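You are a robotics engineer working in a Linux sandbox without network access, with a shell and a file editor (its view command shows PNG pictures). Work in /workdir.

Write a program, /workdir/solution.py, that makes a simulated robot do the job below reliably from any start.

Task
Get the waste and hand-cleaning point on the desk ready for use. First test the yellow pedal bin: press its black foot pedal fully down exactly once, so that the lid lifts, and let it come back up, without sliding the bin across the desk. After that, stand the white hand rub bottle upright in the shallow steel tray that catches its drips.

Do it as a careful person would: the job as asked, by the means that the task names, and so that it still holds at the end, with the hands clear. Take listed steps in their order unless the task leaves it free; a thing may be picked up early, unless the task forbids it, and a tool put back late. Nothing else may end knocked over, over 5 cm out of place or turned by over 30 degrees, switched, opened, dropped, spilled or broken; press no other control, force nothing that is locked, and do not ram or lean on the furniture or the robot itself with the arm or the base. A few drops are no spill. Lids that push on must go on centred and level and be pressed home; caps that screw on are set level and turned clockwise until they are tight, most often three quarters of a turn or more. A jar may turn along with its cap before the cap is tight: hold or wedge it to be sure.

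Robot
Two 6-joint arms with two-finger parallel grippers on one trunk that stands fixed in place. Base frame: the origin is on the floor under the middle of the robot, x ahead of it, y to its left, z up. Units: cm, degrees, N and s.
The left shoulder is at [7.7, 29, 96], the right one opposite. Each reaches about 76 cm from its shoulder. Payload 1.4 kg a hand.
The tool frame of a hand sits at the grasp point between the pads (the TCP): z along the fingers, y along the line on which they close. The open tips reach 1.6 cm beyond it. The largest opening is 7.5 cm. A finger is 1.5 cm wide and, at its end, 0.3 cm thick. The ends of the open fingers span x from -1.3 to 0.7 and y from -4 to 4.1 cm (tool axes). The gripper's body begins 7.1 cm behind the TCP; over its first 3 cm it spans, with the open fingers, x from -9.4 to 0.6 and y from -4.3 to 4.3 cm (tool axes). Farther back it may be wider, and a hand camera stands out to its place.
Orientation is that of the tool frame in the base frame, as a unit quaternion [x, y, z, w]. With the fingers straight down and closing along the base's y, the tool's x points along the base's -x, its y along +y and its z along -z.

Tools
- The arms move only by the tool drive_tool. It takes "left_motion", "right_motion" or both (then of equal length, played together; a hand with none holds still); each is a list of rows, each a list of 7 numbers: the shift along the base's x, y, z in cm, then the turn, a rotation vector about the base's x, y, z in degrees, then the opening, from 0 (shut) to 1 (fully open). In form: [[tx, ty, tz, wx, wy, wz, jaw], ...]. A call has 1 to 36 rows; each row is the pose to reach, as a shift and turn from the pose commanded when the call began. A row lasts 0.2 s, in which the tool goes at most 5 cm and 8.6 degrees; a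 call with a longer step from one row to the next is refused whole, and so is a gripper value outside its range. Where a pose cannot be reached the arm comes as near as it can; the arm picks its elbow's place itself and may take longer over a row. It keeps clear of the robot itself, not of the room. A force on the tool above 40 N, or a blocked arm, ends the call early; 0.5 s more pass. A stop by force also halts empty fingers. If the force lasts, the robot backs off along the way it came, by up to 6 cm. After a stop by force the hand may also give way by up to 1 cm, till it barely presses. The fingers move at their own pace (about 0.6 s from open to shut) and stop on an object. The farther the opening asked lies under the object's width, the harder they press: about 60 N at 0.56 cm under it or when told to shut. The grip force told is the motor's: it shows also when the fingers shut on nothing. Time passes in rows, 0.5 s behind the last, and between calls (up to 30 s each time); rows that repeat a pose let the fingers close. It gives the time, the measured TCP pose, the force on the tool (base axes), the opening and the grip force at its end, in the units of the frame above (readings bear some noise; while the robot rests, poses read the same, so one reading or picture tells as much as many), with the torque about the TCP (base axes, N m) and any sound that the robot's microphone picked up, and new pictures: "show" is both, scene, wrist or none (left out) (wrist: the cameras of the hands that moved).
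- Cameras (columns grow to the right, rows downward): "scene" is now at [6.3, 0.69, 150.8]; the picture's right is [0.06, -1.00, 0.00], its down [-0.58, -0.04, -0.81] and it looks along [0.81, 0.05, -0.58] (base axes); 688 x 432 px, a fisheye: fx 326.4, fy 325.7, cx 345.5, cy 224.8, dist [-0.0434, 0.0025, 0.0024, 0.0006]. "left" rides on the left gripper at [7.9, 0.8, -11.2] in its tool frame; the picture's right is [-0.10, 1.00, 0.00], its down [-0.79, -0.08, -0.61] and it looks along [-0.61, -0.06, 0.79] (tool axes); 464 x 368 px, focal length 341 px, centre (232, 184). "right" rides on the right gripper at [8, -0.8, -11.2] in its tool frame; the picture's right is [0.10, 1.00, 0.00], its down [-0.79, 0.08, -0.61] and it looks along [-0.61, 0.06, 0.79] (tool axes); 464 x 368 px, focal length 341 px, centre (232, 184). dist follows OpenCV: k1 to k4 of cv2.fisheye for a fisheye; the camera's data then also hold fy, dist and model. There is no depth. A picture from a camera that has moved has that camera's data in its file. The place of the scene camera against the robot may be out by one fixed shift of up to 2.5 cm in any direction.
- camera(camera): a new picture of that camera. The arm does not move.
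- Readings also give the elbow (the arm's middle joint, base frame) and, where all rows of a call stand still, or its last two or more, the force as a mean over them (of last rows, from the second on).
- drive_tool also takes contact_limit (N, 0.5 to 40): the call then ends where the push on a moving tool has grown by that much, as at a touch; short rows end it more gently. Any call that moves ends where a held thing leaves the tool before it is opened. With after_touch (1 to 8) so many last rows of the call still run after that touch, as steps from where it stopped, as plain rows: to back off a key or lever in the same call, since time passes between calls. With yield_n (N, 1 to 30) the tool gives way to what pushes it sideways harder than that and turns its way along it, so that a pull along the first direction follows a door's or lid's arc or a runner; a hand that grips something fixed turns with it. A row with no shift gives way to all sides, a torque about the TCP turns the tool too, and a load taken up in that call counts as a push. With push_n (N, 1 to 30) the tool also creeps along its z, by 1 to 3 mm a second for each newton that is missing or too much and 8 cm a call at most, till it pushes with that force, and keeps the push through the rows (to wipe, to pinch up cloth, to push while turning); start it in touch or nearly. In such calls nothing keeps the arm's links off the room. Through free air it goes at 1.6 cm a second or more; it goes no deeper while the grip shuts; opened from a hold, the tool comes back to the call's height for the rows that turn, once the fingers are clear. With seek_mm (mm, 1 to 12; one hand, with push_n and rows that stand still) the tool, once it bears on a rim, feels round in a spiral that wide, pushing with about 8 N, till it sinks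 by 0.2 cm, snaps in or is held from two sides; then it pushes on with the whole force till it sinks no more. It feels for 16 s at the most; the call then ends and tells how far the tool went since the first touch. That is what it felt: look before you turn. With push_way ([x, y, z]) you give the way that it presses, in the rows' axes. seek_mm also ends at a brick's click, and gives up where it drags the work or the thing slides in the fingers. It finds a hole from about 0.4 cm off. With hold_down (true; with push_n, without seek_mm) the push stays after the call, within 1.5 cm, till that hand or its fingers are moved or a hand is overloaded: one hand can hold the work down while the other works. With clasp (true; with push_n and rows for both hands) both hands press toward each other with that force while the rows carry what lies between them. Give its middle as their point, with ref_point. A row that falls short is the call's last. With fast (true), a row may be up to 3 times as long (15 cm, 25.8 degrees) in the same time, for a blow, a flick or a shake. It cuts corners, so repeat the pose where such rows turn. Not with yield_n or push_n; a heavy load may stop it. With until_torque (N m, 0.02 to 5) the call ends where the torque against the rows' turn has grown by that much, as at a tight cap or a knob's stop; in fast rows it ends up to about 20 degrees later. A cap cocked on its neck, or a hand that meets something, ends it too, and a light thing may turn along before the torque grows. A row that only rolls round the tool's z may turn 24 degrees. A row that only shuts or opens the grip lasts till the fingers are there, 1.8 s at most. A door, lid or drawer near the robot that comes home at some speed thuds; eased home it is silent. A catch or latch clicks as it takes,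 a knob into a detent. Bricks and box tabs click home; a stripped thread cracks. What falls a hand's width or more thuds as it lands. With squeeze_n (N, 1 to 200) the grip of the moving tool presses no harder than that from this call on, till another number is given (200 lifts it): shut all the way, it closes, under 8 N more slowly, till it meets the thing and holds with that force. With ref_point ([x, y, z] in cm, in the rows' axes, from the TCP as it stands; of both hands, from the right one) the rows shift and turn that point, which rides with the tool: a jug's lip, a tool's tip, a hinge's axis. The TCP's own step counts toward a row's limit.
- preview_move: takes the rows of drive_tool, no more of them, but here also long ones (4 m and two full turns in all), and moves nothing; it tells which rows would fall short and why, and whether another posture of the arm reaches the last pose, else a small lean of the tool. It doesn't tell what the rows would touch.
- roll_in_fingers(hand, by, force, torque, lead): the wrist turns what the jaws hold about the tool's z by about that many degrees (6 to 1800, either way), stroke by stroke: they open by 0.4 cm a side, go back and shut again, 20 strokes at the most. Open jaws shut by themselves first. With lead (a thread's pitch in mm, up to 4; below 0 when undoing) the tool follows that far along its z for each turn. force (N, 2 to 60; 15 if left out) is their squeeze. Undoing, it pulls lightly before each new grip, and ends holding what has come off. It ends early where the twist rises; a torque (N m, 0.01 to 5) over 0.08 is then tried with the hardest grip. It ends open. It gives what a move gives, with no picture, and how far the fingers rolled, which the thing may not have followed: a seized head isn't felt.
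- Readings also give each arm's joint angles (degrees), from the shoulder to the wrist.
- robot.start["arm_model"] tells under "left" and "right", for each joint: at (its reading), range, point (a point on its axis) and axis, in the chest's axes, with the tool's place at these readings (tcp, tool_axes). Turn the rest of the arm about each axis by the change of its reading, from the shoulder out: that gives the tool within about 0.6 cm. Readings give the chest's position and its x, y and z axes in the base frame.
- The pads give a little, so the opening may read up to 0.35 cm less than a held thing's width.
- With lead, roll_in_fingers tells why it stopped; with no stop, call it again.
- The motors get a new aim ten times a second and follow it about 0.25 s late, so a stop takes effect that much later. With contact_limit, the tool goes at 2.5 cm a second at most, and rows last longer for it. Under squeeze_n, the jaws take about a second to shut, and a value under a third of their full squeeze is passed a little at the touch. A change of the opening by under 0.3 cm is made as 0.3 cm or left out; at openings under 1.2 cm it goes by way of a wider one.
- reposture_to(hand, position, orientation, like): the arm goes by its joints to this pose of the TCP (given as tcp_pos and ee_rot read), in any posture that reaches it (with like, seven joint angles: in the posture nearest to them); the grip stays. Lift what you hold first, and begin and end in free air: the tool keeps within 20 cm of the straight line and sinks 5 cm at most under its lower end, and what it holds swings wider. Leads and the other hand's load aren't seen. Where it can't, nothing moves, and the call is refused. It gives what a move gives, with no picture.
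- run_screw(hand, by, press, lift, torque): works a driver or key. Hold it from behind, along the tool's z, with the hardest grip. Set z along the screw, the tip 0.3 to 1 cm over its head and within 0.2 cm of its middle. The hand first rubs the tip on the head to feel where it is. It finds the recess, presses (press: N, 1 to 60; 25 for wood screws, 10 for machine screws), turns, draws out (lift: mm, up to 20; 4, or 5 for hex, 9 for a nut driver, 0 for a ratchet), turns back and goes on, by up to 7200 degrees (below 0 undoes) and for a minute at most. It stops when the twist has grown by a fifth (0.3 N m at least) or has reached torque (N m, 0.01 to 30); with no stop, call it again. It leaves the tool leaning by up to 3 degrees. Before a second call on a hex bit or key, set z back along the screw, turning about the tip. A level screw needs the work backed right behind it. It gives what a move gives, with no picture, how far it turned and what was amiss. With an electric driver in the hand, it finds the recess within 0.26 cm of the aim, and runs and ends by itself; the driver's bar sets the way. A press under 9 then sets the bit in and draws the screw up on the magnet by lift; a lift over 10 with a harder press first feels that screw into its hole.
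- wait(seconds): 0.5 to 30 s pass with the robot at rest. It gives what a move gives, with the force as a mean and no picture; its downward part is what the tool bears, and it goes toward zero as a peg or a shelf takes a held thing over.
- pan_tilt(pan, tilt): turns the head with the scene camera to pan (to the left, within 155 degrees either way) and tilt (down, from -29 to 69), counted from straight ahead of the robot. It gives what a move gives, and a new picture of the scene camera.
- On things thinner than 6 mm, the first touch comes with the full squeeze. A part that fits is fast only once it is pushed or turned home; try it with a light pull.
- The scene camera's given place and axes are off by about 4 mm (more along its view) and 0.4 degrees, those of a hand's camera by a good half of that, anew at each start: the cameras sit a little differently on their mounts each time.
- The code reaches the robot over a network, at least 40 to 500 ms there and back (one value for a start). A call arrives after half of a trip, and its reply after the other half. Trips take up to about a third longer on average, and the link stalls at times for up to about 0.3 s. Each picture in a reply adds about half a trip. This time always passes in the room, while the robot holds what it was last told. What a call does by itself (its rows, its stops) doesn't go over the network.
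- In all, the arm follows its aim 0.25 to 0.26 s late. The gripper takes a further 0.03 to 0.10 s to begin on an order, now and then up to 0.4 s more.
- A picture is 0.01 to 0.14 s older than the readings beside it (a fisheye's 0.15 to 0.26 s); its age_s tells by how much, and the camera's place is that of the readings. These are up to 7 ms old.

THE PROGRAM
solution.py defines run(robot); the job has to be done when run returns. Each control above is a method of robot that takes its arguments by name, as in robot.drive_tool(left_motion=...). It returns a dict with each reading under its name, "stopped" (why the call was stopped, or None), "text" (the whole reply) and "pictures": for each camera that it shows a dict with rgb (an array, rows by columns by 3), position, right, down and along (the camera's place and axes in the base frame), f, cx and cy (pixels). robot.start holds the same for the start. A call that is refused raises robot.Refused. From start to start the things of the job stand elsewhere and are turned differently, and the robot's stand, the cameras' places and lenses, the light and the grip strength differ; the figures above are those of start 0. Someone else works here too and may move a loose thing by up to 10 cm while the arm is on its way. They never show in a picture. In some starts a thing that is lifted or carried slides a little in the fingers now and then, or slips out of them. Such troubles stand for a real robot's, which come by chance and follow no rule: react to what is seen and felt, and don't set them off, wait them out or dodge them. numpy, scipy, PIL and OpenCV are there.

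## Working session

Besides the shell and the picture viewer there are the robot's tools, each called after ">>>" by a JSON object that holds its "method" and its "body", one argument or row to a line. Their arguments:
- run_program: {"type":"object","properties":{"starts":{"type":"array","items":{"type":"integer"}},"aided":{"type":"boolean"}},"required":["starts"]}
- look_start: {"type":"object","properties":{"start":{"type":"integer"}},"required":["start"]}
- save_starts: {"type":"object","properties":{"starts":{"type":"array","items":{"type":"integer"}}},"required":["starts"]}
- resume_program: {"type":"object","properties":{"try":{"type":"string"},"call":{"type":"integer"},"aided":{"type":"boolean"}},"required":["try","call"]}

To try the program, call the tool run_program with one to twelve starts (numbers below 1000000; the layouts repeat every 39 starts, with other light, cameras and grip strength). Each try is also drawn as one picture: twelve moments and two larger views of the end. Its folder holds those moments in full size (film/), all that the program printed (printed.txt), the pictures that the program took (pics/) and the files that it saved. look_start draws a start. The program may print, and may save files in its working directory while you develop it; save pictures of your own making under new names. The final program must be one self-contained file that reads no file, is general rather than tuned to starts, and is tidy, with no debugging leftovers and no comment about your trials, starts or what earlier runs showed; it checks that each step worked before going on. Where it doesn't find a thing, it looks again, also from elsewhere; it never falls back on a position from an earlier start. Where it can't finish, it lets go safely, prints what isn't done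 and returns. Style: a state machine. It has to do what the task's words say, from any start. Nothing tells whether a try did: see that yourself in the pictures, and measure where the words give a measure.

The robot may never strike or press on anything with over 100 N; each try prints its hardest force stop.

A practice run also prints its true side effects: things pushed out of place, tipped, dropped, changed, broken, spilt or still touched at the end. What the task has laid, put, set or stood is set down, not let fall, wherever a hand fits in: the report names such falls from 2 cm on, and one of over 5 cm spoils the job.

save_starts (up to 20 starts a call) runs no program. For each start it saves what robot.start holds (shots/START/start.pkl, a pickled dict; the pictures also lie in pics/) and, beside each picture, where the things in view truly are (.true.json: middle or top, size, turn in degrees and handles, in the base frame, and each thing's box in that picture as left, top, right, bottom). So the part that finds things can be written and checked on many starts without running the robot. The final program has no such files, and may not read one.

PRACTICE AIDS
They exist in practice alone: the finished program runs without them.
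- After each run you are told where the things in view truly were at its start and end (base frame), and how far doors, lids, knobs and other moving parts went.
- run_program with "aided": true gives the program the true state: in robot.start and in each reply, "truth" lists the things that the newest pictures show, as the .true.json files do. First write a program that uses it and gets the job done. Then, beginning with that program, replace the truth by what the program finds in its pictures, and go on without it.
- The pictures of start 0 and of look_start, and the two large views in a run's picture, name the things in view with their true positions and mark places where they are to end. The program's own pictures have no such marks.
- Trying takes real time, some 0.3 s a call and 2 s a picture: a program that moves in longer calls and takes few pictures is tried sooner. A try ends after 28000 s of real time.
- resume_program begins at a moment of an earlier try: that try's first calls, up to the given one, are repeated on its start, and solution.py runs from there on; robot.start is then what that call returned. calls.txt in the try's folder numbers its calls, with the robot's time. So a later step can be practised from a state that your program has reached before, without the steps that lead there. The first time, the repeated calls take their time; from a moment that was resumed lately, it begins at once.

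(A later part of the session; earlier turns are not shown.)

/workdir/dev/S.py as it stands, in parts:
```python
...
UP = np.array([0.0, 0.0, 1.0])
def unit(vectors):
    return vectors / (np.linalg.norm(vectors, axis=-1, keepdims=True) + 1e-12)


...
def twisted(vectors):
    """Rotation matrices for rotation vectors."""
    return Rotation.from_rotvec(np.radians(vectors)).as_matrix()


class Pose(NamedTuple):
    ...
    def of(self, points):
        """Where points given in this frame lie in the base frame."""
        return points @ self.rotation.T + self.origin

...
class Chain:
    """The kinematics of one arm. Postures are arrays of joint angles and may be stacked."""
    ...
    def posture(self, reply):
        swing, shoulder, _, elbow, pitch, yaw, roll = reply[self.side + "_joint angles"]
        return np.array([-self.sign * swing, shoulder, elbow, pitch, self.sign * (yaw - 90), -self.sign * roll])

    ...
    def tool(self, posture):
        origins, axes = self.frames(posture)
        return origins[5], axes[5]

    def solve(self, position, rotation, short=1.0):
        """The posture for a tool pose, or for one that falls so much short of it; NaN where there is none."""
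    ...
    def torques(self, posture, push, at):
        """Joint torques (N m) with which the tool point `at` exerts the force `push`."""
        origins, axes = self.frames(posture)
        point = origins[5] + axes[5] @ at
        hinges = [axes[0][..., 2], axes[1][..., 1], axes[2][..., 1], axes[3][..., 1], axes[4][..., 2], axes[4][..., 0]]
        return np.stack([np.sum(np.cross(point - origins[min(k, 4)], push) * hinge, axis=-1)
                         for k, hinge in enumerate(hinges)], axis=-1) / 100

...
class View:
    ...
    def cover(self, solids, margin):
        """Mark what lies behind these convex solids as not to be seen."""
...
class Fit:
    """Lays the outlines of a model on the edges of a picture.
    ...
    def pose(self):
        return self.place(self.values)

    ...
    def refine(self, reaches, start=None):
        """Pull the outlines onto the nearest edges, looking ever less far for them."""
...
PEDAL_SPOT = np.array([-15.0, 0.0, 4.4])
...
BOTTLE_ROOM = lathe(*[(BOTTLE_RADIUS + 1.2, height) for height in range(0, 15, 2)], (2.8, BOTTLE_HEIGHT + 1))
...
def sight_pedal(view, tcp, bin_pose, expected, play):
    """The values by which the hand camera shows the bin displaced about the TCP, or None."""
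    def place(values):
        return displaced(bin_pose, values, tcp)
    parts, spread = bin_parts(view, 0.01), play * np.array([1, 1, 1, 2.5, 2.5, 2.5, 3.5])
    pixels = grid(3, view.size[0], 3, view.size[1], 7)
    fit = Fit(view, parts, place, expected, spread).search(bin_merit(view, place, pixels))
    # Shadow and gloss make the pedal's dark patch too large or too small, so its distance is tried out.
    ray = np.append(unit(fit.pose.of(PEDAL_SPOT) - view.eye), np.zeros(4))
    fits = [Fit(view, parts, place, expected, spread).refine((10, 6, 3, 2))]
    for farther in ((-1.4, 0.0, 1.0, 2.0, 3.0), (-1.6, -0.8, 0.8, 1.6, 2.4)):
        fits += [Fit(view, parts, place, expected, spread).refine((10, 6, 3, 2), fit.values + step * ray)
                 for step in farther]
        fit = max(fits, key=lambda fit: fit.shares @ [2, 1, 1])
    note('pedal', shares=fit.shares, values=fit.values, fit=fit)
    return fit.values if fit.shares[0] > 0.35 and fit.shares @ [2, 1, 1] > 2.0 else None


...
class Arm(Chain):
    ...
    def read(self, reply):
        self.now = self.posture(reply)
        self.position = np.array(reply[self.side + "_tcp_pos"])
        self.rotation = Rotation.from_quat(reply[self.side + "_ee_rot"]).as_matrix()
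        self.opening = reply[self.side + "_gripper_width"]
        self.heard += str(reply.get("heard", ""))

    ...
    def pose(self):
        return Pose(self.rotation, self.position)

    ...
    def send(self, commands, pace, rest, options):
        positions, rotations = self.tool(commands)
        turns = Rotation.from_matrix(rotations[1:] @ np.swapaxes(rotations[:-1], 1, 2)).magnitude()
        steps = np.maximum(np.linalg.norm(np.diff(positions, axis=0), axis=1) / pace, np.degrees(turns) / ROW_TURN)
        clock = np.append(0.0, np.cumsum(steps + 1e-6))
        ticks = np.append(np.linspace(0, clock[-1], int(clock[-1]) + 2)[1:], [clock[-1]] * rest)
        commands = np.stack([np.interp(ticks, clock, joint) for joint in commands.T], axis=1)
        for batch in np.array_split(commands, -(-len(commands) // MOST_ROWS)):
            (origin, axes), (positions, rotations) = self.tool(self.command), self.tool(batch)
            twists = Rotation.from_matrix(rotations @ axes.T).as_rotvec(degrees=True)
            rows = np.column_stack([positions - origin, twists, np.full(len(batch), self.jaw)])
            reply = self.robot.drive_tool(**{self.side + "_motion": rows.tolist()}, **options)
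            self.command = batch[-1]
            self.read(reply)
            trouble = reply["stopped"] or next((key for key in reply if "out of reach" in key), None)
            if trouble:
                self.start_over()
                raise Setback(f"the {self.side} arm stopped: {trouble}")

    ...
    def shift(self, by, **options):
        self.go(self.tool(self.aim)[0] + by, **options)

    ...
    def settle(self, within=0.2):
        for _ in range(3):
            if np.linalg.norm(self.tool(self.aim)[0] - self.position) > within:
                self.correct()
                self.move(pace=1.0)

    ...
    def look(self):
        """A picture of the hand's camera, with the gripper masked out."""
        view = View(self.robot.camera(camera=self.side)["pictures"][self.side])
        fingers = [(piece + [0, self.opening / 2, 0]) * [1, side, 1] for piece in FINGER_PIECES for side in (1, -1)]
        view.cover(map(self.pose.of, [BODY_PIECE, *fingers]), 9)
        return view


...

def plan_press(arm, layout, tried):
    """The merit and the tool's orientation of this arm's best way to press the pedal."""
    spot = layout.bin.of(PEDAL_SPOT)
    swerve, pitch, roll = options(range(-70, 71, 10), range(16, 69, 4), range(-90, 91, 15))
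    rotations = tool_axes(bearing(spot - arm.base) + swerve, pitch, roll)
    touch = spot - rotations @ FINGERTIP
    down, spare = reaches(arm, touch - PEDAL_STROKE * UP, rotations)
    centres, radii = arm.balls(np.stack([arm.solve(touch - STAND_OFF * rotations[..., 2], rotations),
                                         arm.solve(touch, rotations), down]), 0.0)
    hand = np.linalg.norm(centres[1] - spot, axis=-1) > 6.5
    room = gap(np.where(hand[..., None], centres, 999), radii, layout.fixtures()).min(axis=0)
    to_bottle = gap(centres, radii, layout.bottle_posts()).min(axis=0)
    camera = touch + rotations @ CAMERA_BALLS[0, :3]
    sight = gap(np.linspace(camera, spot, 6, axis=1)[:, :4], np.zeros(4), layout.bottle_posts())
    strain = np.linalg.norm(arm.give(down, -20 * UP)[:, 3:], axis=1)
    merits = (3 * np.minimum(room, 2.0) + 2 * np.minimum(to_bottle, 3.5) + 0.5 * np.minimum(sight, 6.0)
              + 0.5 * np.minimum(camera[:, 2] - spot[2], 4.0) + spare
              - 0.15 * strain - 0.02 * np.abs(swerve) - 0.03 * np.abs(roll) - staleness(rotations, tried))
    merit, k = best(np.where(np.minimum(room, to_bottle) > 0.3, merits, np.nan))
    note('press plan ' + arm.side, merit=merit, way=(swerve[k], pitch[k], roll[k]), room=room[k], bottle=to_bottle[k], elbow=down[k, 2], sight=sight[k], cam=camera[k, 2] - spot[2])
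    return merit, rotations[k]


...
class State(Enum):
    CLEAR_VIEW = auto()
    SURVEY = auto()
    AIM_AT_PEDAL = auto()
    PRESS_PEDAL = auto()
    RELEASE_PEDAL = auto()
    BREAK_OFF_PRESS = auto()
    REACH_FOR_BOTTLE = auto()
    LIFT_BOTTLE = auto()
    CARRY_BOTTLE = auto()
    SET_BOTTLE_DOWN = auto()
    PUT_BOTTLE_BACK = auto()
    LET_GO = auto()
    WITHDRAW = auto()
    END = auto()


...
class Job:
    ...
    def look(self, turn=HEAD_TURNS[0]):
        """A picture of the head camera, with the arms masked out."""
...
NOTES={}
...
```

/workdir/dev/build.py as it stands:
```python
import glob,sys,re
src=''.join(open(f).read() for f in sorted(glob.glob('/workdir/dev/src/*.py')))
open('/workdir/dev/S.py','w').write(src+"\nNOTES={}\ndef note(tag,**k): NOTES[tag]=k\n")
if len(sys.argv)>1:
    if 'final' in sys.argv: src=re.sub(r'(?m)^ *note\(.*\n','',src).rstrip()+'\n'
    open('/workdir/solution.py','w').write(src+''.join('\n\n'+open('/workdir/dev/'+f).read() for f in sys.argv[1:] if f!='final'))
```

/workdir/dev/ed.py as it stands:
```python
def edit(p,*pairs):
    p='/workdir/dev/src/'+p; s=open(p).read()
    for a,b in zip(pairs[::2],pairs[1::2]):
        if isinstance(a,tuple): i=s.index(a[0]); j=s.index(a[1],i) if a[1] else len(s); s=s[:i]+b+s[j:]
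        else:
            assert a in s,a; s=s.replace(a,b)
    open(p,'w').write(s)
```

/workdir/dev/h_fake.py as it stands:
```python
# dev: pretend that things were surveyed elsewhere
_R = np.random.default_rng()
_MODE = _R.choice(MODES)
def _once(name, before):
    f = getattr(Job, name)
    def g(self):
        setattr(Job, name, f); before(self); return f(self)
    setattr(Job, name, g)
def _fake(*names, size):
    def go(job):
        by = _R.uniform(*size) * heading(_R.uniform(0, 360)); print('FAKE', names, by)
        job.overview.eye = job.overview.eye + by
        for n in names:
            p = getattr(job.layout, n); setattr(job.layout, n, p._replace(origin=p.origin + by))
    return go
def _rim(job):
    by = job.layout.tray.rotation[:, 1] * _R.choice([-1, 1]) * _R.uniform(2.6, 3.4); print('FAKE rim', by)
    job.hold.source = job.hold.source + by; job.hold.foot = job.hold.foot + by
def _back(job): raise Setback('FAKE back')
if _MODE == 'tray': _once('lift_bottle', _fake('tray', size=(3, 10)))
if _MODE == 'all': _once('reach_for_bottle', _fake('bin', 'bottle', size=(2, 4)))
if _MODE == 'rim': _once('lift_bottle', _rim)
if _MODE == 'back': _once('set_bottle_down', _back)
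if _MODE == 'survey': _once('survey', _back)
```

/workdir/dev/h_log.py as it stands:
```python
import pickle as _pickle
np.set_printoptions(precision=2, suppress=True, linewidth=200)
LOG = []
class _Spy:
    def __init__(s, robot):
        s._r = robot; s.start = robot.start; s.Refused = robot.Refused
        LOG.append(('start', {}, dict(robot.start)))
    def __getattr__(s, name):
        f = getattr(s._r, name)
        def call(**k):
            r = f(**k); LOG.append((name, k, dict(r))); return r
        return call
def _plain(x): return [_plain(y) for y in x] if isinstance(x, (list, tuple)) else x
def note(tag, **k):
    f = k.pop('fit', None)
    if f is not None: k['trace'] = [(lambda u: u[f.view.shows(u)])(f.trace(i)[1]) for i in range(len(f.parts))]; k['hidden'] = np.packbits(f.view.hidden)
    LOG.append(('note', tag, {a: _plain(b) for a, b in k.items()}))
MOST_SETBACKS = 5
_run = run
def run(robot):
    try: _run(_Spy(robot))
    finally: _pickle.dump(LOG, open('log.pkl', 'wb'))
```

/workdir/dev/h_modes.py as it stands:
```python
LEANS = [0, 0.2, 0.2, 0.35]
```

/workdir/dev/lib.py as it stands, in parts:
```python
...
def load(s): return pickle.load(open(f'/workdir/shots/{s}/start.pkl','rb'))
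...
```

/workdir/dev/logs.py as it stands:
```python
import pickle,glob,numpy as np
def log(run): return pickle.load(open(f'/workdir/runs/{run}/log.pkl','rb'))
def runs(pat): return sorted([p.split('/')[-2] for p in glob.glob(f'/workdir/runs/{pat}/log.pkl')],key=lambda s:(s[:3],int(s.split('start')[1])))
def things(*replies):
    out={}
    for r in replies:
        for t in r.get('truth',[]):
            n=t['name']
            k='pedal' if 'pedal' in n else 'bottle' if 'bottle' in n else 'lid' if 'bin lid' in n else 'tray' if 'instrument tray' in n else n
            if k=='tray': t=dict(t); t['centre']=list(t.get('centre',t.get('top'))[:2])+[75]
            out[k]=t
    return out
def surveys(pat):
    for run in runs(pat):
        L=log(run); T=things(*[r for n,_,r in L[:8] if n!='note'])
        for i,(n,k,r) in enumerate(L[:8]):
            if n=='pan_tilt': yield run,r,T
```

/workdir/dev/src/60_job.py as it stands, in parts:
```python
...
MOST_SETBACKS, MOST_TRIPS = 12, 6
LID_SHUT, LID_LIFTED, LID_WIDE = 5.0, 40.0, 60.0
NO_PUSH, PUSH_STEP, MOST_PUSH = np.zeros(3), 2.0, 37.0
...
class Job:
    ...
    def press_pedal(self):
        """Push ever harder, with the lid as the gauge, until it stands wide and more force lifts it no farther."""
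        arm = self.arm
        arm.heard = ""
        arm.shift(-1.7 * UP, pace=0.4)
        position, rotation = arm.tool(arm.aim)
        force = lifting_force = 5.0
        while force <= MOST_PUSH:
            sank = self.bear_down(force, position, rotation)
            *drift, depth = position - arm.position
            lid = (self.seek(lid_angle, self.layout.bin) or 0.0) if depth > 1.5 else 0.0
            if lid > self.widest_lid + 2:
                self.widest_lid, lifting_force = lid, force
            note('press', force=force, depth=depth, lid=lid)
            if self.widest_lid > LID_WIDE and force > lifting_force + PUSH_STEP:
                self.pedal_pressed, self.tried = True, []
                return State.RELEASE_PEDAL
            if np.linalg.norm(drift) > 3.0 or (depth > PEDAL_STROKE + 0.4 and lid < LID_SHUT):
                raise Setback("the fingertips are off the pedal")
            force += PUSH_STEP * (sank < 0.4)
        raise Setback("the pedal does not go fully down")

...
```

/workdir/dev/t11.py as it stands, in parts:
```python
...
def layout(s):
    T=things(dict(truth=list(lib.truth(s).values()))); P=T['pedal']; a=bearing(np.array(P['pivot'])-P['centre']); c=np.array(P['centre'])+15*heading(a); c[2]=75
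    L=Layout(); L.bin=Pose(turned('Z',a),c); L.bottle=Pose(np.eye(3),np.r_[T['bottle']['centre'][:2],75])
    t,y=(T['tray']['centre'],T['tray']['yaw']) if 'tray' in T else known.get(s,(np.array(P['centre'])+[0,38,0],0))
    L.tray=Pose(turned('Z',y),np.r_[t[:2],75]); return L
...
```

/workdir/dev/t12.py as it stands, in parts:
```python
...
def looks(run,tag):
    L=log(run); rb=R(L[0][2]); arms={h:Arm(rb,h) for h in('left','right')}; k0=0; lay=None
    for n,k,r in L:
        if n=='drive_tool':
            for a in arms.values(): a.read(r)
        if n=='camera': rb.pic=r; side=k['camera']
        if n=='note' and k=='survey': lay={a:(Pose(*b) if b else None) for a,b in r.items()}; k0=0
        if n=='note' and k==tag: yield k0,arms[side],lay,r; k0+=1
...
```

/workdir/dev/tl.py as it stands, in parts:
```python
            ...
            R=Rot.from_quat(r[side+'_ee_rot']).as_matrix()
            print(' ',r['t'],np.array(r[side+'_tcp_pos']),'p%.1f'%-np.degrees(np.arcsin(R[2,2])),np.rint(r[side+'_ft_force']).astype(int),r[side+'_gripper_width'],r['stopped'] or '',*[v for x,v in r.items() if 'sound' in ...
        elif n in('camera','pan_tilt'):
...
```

```bash
cd /workdir/dev; cat > t27.py <<'EOF'
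from vis import *; from logs import *; import sys,S
np.set_printoptions(precision=1,suppress=True,linewidth=200)
rows=[]
for run in [r for r in runs(sys.argv[1]) if r>'014']:
    L=log(run); ch={h:S.Chain(L[0][2],h) for h in('left','right')}; cmd={h:ch[h].tool(ch[h].posture(L[0][2])) for h in ch}; st=None; last=None
    for n,k,r in L:
        if n=='note' and k=='state': st=r['state']
        if n=='drive_tool':
            h=[x for x in k if 'motion' in x][0][:-7]; row=np.array(k[h+'_motion'][-1]); cmd[h]=(cmd[h][0]+row[:3],S.twisted(row[3:6])@cmd[h][1]); c=ch[h]
            if st=='PRESS_PEDAL':
                if not r['stopped']: q=c.posture(r); F=np.array(r[h+'_ft_force'])
                last=(np.linalg.norm(cmd[h][0]-c.tool(q)[0]),run.replace('_start',':'),'STOP' if r['stopped'] else '',len(k[h+'_motion']),c.solve(*cmd[h])-q,F,c.torques(q,-F,S.FINGERTIP))
                if r['stopped']: rows.append(prev); print(r['text'][:600]); break
                prev=last
    if last: rows.append(last)
rows.sort(key=lambda r:-r[0])
for r in rows[:16]: print('%.1f'%r[0],*r[1:])
print(np.nanmax(np.abs([r[4] for r in rows if not r[2]]),0),np.nanmax(np.abs([r[6] for r in rows if not r[2]]),0))
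EOF
python3 t27.py '0[12]*'; python3 t11.py | awk '{print}' | cut -d'|' -f1 | grep -v " 44 "
```

```text
t: 47.9
left_tcp_pos: [27.49, 44.29, 101.09]
left_ee_rot: [-0.283, 0.953, 0.035, 0.1]
left_ft_force: [-0.7, 0.4, -0.6]
left_ft_torque: [0.01, 0.0, -0.02]
left_gripper_width: 7.5
left_finger_force: 0.0
left_joint angles: [-33.2, -4.4, 0.0, 100.9, 71.3, 90.6, -0.3]
left_elbow: [5.99, 30.0, 122.3]
right_tcp_pos: [29.7, -61.32, 77.14]
right_ee_rot: [0.349, 0.838, 0.123, 0.401]
right_ft_force: [-0.9, 1.6, 3.9]
right_ft_torque: [0.11, -0.03, 0.03]
right_gripper_width: 0.0
right_finger_force: 0.1
right_joint angles: [-68.6, 35.5, 0.0, 122.5, -6.1, 47.2, -12.2]
right_elbow: [12.32, -46.11, 117.5]
righ
t: 66.9
left_tcp_pos: [16.85, 53.5, 100.89]
left_ee_rot: [-0.534, 0.839, 0.062, 0.089]
left_ft_force: [-0.5, 0.4, 0.2]
left_ft_torque: [-0.02, 0.0, -0.02]
left_gripper_width: 7.5
left_finger_force: 0.0
left_joint angles: [-64.9, -4.4, 0.0, 101.4, 70.6, 90.5, 0.0]
left_elbow: [5.99, 30.01, 122.31]
right_tcp_pos: [71.59, -10.63, 79.73]
right_ee_rot: [0.621, -0.525, 0.233, -0.533]
right_ft_force: [-11.7, -3.8, 8.7]
right_ft_torque: [0.07, 0.07, -0.05]
right_gripper_width: 0.0
right_finger_force: 44.7
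right_joint angles: [18.1, 69.2, 0.0, 76.0, -36.1, 82.3, -76.0]
right_elbow: [31.31, -21.71, 105.
25.9 023:1131 STOP 5 [-0.1 10.7  4.6 23.2  2.1  4.3] [-7.7 -2.2 22.2] [-0.1 13.4  7.2  4.3  0.2  0.7]
23.4 023:1131  5 [-0.1  9.3  4.3 21.2  2.1  3.9] [-7.7 -2.2 22.2] [-0.1 13.4  7.2  4.3  0.2  0.7]
22.8 020:1131  5 [ 0.   9.4  4.5 19.5  1.   3.7] [-9.8 -2.6 23.4] [-0.2 13.9  7.1  4.2  0.2  0.7]
22.5 017:92  4 [-0.1  8.9  5.4 18.3  0.5  3.4] [-5.8 -1.2 21.5] [-0.2 13.5  7.6  3.9  0.1  0.6]
22.5 019:1131  5 [-0.4  9.5  3.8 19.6  0.5  3.8] [-11.   -1.6  23.4] [-1.1 13.6  6.8  4.2 -0.1  0.7]
22.0 022:1131  4 [-0.   9.1  4.4 18.5  1.4  3.8] [-9.8 -1.5 22.2] [-1.  13.   6.6  3.9 -0.   0.6]
21.9 014:78  4 [-0.2  9.4  5.1 16.6 -1.3 -3.3] [-7.1 -2.1 21.3] [-0.1 13.   7.1  3.5 -0.4 -0.6]
20.2 023:1124  4 [-0.2 10.5  5.3 13.9  1.8  0. ] [-4.4 -2.  26. ] [ 0.2 15.1  8.4  3.   0.4  0. ]
19.5 019:1142  6 [-0.1  9.4  5.4 15.5 -0.9 -0.8] [-0.7 -0.5 22.7] [ 0.2 13.7  8.3  3.3 -0.1 -0.1]
19.0 014:82  6 [-0.1  9.6  4.6 15.9  1.7 -0.1] [-1.1 -0.9 22.7] [ 0.3 13.3  7.9  3.1  0.5  0.1]
18.7 020:1133  4 [ 0.   8.9  5.4 12.4 -0.3 -1.5] [-7.7 -2.1 22.8] [ 0.1 12.9  6.6  2.3 -0.  -0.2]
18.5 019:1133  4 [ 0.2  9.2  4.5 13.2 -0.2 -1.5] [-7.8 -1.9 22.3] [-0.  12.6  6.3  2.2  0.  -0.2]
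18.4 015:94  6 [-0.1  9.2  4.9 15.4  1.8 -0.1] [-2.3 -0.3 24.6] [-0.4 13.5  8.1  3.4  0.3 -0. ]
18.3 016:92  3 [ 0.1  7.9  3.8 14.3  1.3  2.7] [-5.1 -1.4 18.8] [ 0.1 11.7  6.6  3.1  0.3  0.5]
18.1 017:115  4 [-0.   8.3  5.  14.   0.3  1.6] [-2.9 -0.2 19.7] [ 0.  11.6  6.7  2.8 -0.   0.3]
18.0 022:1124  4 [-0.1  9.1  4.8 12.2  1.5 -0. ] [-6.7 -2.3 23.1] [-0.1 13.1  6.8  2.3  0.3  0. ]
[ 2.  10.5  5.4 21.2  9.1  3.9] [ 2.9 15.1  8.4  4.3  2.   0.7]
0 r [-10  32  60] 2.1 5.0 el58 s6 c4 way5.7 
14 r [ 10  32 -60] 2.0 3.7 el60 s16 c4 way5.4 
0.5537338256835938
```

```bash
cd /workdir/dev && python3 - <<'EOF'
from logs import *
np.set_printoptions(precision=1,suppress=True,linewidth=200)
R=[]
for run in [r for r in runs('0[12]*') if '014'<r<'022']:
    st=None;F=[];fz=[]
    for n,k,r in log(run):
        if n=='note' and k=='state': st=r['state']
        if n=='note' and k=='press plan right': way=r['way']
        if n=='drive_tool' and st=='PRESS_PEDAL': h=[x for x in k if 'motion' in x][0][:-7]; f=r[h+'_ft_force'][2]
        if n=='note' and k=='press':
            if r['lid']>63: R.append((F[-1],max(fz),int(run[9:])%39,way[1],r['lid'])); break
            F.append(r['force']); fz.append(f)
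R=np.array(R); print(np.unique(R[:,0],return_counts=True),np.percentile(R[:,1],[0,10,50,90,100])); print(R[R[:,3]<40]); print(np.unique(R[:,4],return_counts=True))
EOF
cat > t28.py <<'EOF'
import t11,lib,S,numpy as np
from S import *
np.set_printoptions(precision=1,suppress=True,linewidth=200)
src=open('S.py').read()
for w in(0.15,0.4):
  M={}; exec(src.replace('0.15 * strain','%f * strain'%w).replace("merit=merit, way","merit=merit, strain=strain[k], way"),M)
  for s in(0,14,2,11,4):
    r=t11.R(); r.start=lib.load(s); a=M['Arm'](r,'right'); o=[]
    for dx in(-1,0,1.5):
        L=t11.layout(s)
        for n in('bin','bottle','tray'): p=getattr(L,n); setattr(L,n,p._replace(origin=p.origin+[dx,0,0]))
        M['plan_press'](a,L,[]); N=M['NOTES']['press plan right']; o.append('%s room%.1f b%.1f st%.0f'%(np.array(N['way']).astype(int),N['room'],N['bottle'],N['strain']))
    print(w,s,*o)
EOF
python3 t28.py
```

```text
(array([14., 17.]), array([ 4, 81])) [14.1 14.6 15.3 16.  17. ]
[[17.  15.1  0.  32.  69. ]
 [17.  15.4  8.  16.  67. ]
 [14.  15.5 14.  36.  68. ]
 [17.  15.6 25.  16.  67. ]
 [17.  15.7 14.  32.  68. ]
 [14.  14.8  0.  36.  68. ]
 [17.  16.5  0.  28.  68. ]
 [17.  15.8  8.  16.  68. ]
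 [17.  16.7  0.  28.  68. ]
 [17.  15.2 25.  16.  68. ]
 [17.  15.6  8.  16.  68. ]]
(array([65., 66., 67., 68., 69.]), array([ 1,  8, 35, 36,  5]))
0.15 0 [-10  36  45] room2.1 b6.6 st20 [-10  32  60] room2.1 b5.0 st22 [ 10  28 -75] room2.0 b4.6 st24
0.15 14 [-10  36  45] room2.2 b4.8 st20 [ 10  32 -60] room2.0 b3.7 st22 [ 0 28 75] room2.0 b4.5 st23
0.15 2 [ 0 44  0] room2.0 b4.2 st16 [-10  44  30] room2.0 b4.1 st17 [-10  40  30] room2.0 b4.0 st18
0.15 11 [ 0 44 15] room1.9 b4.1 st16 [ 0 44 15] room1.9 b4.1 st16 [ 0 44 15] room1.9 b4.1 st16
0.15 4 [-10  44   0] room2.1 b9.2 st16 [-10  44   0] room2.1 b9.2 st16 [-10  44   0] room2.1 b9.1 st16
0.4 0 [-10  36  45] room2.1 b6.6 st20 [-10  32  60] room2.1 b5.0 st22 [ 10  28 -75] room2.0 b4.6 st24
0.4 14 [-10  36  45] room2.2 b4.8 st20 [ 0 32 60] room1.8 b5.8 st22 [ 10  32 -75] room2.1 b4.2 st23
0.4 2 [ 0 44  0] room2.0 b4.2 st16 [-10  44  30] room2.0 b4.1 st17 [-10  40  30] room2.0 b4.0 st18
0.4 11 [ 0 44 15] room1.9 b4.1 st16 [ 0 44 15] room1.9 b4.1 st16 [ 0 44 15] room1.9 b4.1 st16
0.4 4 [ 10  56 -45] room2.3 b7.0 st13 [ 10  56 -45] room2.3 b7.0 st13 [-20  44   0] room2.1 b8.4 st15
```

```bash
cd /workdir/dev && python3 - <<'EOF'
from ed import edit
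edit('60_job.py',
("            if lid > self.widest_lid + 2:","                self.pedal_pressed, self.tried = True"),
"""            rise, self.widest_lid = lid - self.widest_lid, max(lid, self.widest_lid)
            note('press', force=force, depth=depth, lid=lid)
            if rise > 2:
                lifting_force = force
            elif lid > LID_FULL or (lid > LID_WIDE and force > lifting_force):
""",
"until it stands wide and more force lifts it no farther.","until it stands wide open and rises no more.",
"LID_SHUT, LID_LIFTED, LID_WIDE = 5.0, 40.0, 60.0","LID_SHUT, LID_LIFTED, LID_WIDE, LID_FULL = 5.0, 40.0, 60.0, 64.0")
EOF
cat >> h_fake.py <<'EOF'
def _short(job):
    d = _R.uniform(2.0, 3.6); print('FAKE short', d); job.arm.shift(-d * job.layout.bin.rotation[:, 0], pace=1.0); job.arm.settle()
if _MODE == 'miss': _once('press_pedal', _short)
EOF
echo "MODES = ['miss']" > h_modes.py; python3 build.py h_log.py h_modes.py h_fake.py
```

```text
(no output)
```

>>> {"method": "run_program", "body": {
  "starts": [1125,1120,1131,1141,1128],
  "aided": true
}}

```text
start 1125: the program ran to its end; ended at 158 s after 108 calls; force stops 0; side effects: none; picture: runs/024_start1125/film.png
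truly, at the start (base frame, cm): soiled waste bin pedal middle [33.9, -64.0, 78.9], turned to -0.0 degrees (shut 0.0, open 6.0); hand rub bottle middle [33.9, -54.0, 84.5], turned 59.0 degrees; instrument tray top [59.7, -34.6, 75.3], turned 78.0 degrees; instrument tray middle [59.7, -34.6, 75.9], turned 78.0 degrees
truly, at the end (base frame, cm): soiled waste bin pedal middle [33.9, -64.0, 78.9], turned to -0.0 degrees (shut 0.0, open 6.0); hand rub bottle middle [59.9, -35.2, 84.9], turned 97.0 degrees; instrument tray top [59.7, -34.6, 75.3], turned 78.0 degrees; treatment plan sheet middle [11.9, -87.4, 75.0], its own corners [[-6.2, -86.4, 75.0], [5.0, -104.2, 75.1], [30.1, -88.3, 75.1], [18.9, -70.6, 75.0]], 100% lying open
truly, parts that move: soiled waste bin pedal turns from 0 (shut) to 6 (open) degrees: -0 at the start, -0 to 6.5 on the way, -0 at the end; soiled waste bin lid turns from 0 (shut) to 94 (open) degrees: -0 at the start, -0 to 36.1 on the way, -0 at the end; desk phone nine key slides from 0 (shut) to 2 (open) mm: -0 at the start, -0 to -0 on the way, -0 at the end
FAKE short 2.356697431485185
PRESS_PEDAL: the fingertips are off the pedal

start 1120: the program ran to its end; ended at 168 s after 102 calls; force stops 0; side effects: none; picture: runs/024_start1120/film.png
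truly, at the start (base frame, cm): soiled waste bin pedal middle [59.6, -18.8, 78.9], turned to -0.0 degrees (shut 0.0, open 6.0); hand rub bottle middle [56.0, -11.0, 84.5], turned 150.0 degrees; instrument tray middle [69.6, 21.0, 75.9], turned -94.0 degrees
truly, at the end (base frame, cm): soiled waste bin pedal middle [59.6, -18.8, 78.9], turned to -0.0 degrees (shut 0.0, open 6.0); hand rub bottle middle [69.6, 20.1, 84.9], turned -178.0 degrees; instrument tray top [69.6, 21.0, 75.3], turned -94.0 degrees
truly, parts that move: soiled waste bin pedal turns from 0 (shut) to 6 (open) degrees: -0 at the start, -0 to 6.5 on the way, -0 at the end; soiled waste bin lid turns from 0 (shut) to 94 (open) degrees: -0 at the start, -0 to 28.8 on the way, -0 at the end
FAKE short 2.276570536975802
PRESS_PEDAL: the fingertips are off the pedal

start 1131: the program ran to its end; ended at 223 s after 116 calls; force stops 0; side effects: none; picture: runs/024_start1131/film.png
truly, at the start (base frame, cm): soiled waste bin pedal middle [73.6, -9.7, 78.9], turned to -0.0 degrees (shut 0.0, open 6.0); hand rub bottle middle [66.0, 3.1, 84.5], turned 83.0 degrees; instrument tray top [69.9, 28.9, 75.3], turned 12.0 degrees; instrument tray middle [69.9, 28.9, 75.9], turned 12.0 degrees
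truly, at the end (base frame, cm): soiled waste bin pedal middle [73.6, -9.7, 78.9], turned to -0.0 degrees (shut 0.0, open 6.0); hand rub bottle middle [70.4, 29.2, 84.9], turned 104.0 degrees; instrument tray top [69.9, 28.9, 75.3], turned 12.0 degrees
truly, parts that move: soiled waste bin pedal turns from 0 (shut) to 6 (open) degrees: -0 at the start, -0 to 6.5 on the way, -0 at the end; soiled waste bin lid turns from 0 (shut) to 94 (open) degrees: -0 at the start, -0 to 33.3 on the way, -0 at the end; desk phone zero key slides from 0 (shut) to 2 (open) mm: -0 at the start, -0 to -0 on the way, -0 at the end; desk phone nine key slides from 0 (shut) to 2 (open) mm: -0 at the start, -0 to -0 on the way, -0 at the end; cove light switch turns from -9 (shut) to 9 (open) degrees: 9 at the start, 9 to 9 on the way, 9 at the end
FAKE short 3.5822900694269935
PRESS_PEDAL: the fingertips are off the pedal
AIM_AT_PEDAL: the hand does not see the pedal

start 1141: the program ran to its end; ended at 160 s after 105 calls; force stops 0; side effects: none; picture: runs/024_start1141/film.png
truly, at the start (base frame, cm): soiled waste bin pedal middle [58.8, -14.1, 78.9], turned to -0.0 degrees (shut 0.0, open 6.0); hand rub bottle middle [55.0, -5.0, 84.5], turned 173.0 degrees; instrument tray top [63.1, 24.4, 75.3], turned -148.0 degrees; instrument tray middle [63.1, 24.4, 75.9], turned -148.0 degrees
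truly, at the end (base frame, cm): soiled waste bin pedal middle [58.8, -14.1, 78.9], turned to -0.0 degrees (shut 0.0, open 6.0); hand rub bottle middle [63.2, 24.1, 84.9], turned -157.0 degrees
truly, parts that move: soiled waste bin pedal turns from 0 (shut) to 6 (open) degrees: -0 at the start, -0 to 6.5 on the way, -0 at the end; soiled waste bin lid turns from 0 (shut) to 94 (open) degrees: -0 at the start, -0 to 38.3 on the way, -0 at the end
FAKE short 2.6047611431972104
PRESS_PEDAL: the fingertips are off the pedal

start 1128: the program ran to its end; ended at 184 s after 105 calls; force stops 0; side effects: none; picture: runs/024_start1128/film.png
truly, at the start (base frame, cm): soiled waste bin pedal middle [58.0, -9.0, 78.9], turned to -0.0 degrees (shut 0.0, open 6.0); hand rub bottle middle [52.7, 15.2, 84.5], turned 174.0 degrees; instrument tray top [69.2, 14.2, 75.3], turned 1.0 degrees
truly, at the end (base frame, cm): soiled waste bin pedal middle [58.0, -9.0, 78.9], turned to -0.0 degrees (shut 0.0, open 6.0); hand rub bottle middle [69.6, 13.9, 84.9], turned 170.0 degrees; instrument tray top [69.2, 14.2, 75.3], turned 1.0 degrees
truly, parts that move: soiled waste bin pedal turns from 0 (shut) to 6 (open) degrees: -0 at the start, -0 to 6.5 on the way, -0 at the end; soiled waste bin lid turns from 0 (shut) to 94 (open) degrees: -0 at the start, -0 to 31.9 on the way, -0 at the end; desk phone zero key slides from 0 (shut) to 2 (open) mm: -0 at the start, -0 to -0 on the way, -0 at the end; desk phone nine key slides from 0 (shut) to 2 (open) mm: -0 at the start, -0 to -0 on the way, -0 at the end
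FAKE short 2.8841910806318873
PRESS_PEDAL: the fingertips are off the pedal
```

```bash
cd /workdir/dev; python3 - <<'EOF'
from logs import *
for run in runs('024*'):
    o=[]
    for n,k,r in log(run):
        if n=='note' and k=='state':
            st=r['state']
            if st=='PRESS_PEDAL': o.append('|')
        if n=='note' and k=='press plan right': o.append(str(np.array(r['way']).astype(int)))
        if n!='note' and n!='start' and st in('PRESS_PEDAL','BREAK_OFF_PRESS'):
            T=things(r)
            if n=='camera' and 'pedal' in T: o.append(T['pedal']['now'])
            if r.get('heard'): o.append(r['heard'])
    print(run[9:],*o)
EOF
python3 show.py 024_start1131 pedal 4 0.7 3 4
```

```text
1120 [20 44 30] | -0.0 -0.0 [10 44 45] | click 4.8 6.5 6.5
1125 [30 44 15] | -0.0 -0.0 -0.0 [20 40 45] | click 6.5 6.5
1128 [-10  44   0] | -0.0 -0.0 [-30  44   0] | click 6.5 6.5
1131 [ 10  28 -75] | -0.0 -0.0 [-10  28  75] [ 20  28 -90] | 1.4 3.2 click 6.5 6.5
1141 [ 0 44 15] | -0.0 -0.0 [ 0 44 45] | 3.7 click 5.9 6.5 6.5
024_start1131 [0.28 0.41 0.43] [-0.71 -0.68  0.1  -1.39 -5.23 -4.13 -4.87]
024_start1131 [0.83 0.96 0.67] [-2.43 -1.75  2.23  3.48 -1.73 -1.41  2.57]
024_start1131 [0.88 0.92 0.28] [-2.54 -1.67  2.23  4.28 -2.14 -1.16  2.67]
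024_start1131 [0.58 0.79 0.96] [-2.53 -1.5   2.31  3.53 -1.68 -0.85  2.7 ]
```

View /workdir/view/z.png

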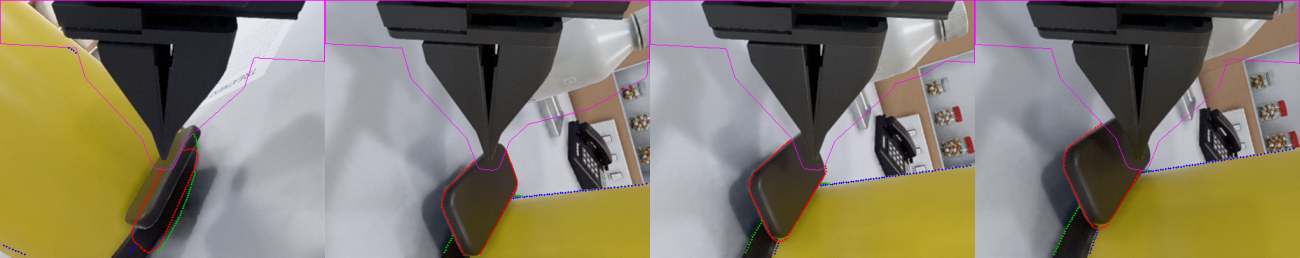

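```bash
cd /workdir/dev && cp S.py S_old.py && python3 - <<'EOF'
from ed import edit
edit('30_things.py',
("    # Shadow and gloss make the pedal's dark patch","        fit = max(fits"),
'''    # Shadow and gloss distort the pedal's dark patch, so other distances and heights are tried out, in two rounds.
    ways = np.pad([unit(fit.pose.of(PEDAL_SPOT) - view.eye), UP], [(0, 0), (0, 4)])
    fits = [Fit(view, parts, place, expected, spread).refine((10, 6, 3, 2))]
    for steps in (product((-1.4, 0.0, 1.0, 2.0, 3.0), (0.0, play)), product((-1.6, -0.8, 0.8, 1.6, 2.4), (0.0,))):
        fits += [Fit(view, parts, place, expected, spread).refine((10, 6, 3, 2), fit.values + step @ ways)
                 for step in steps]
''')
EOF
python3 build.py final; cat > t29.py <<'EOF'
from t12 import *
for k,a,lay,r in looks('024_start1131','pedal'):
    if k==0:
        v=a.look(); v.cover([lay['bottle'].of(BOTTLE_ROOM)],0); sight_pedal(v,a.position,lay['bin'],np.zeros(7),1.4); print(S.NOTES['pedal']['shares'],S.NOTES['pedal']['values'])
EOF
python3 t29.py; sed -i 's/; b,_,sb=chain(S_old.*/; b,sb=a,sa/; s/,(5,.cut old.))/)/' t26.py; OMP_NUM_THREADS=1 timeout 560 python3 t26.py '0[12]*' '(1.4,.4,.25)'
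```

```text
[1.  1.  0.1] [-2.5 -1.7  2.1  4.2 -1.9 -2.1  1.9]
[0.9 0.8 0.7] [-1.7 -1.   2.   4.8 -2.  -1.6  1.2]
[0.8 1.  0.7] [-2.4 -1.7  2.2  3.5 -1.7 -1.4  2.6]
plain new mean [-0.01, 0.01, 0.08] sd [0.05, 0.05, 0.1] >0.7: [0 0 0] minshare [2.9 2.8 2.8]
    023_start72 [-0.1  0.1  0.5] [3.7 3.5 3.1]
    023_start111 [-0.1  0.1  0.4] [3.7 3.2 3. ]
    015_start89 [ 0.  -0.   0.4] [3.7 3.3 3. ]
    018_start1119 [ 0.1 -0.1  0.3] [3.8 3.6 3.1]
    021_start1125 [-0.   0.   0.3] [3.7 3.5 3.2]
cut new mean [0.06, 0.13, 0.15] sd [0.22, 0.14, 0.12] >0.7: [1 0 0] minshare [2.6 2.8 2.7]
    018_start1123 [2.  0.4 0.3] [2.8 3.6 3.4]
    019_start1139 [0.3 0.4 0.5] [3.4 3.6 3.4]
    021_start1139 [0.1 0.4 0.5] [3.6 3.6 3.4]
    016_start103 [0.  0.4 0.5] [3.6 3.6 3.5]
    021_start103 [0.3 0.3 0.4] [3.5 3.5 3.5]
98 2.878515547635604
```

```bash
cd /workdir && rm -rf dev/src_bak3 && cp -r dev/src dev/src_bak3; awk 'length>120{print FILENAME": "FNR": "length}' solution.py; grep -n "note(\|open(\|pickle\|truth\|FAKE" solution.py; tail -5 solution.py; md5sum solution.py
```

```text
        return State.SURVEY


def run(robot):
    Job(robot).run()
72927bca8650d434c3e6130228da6024  solution.py
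```

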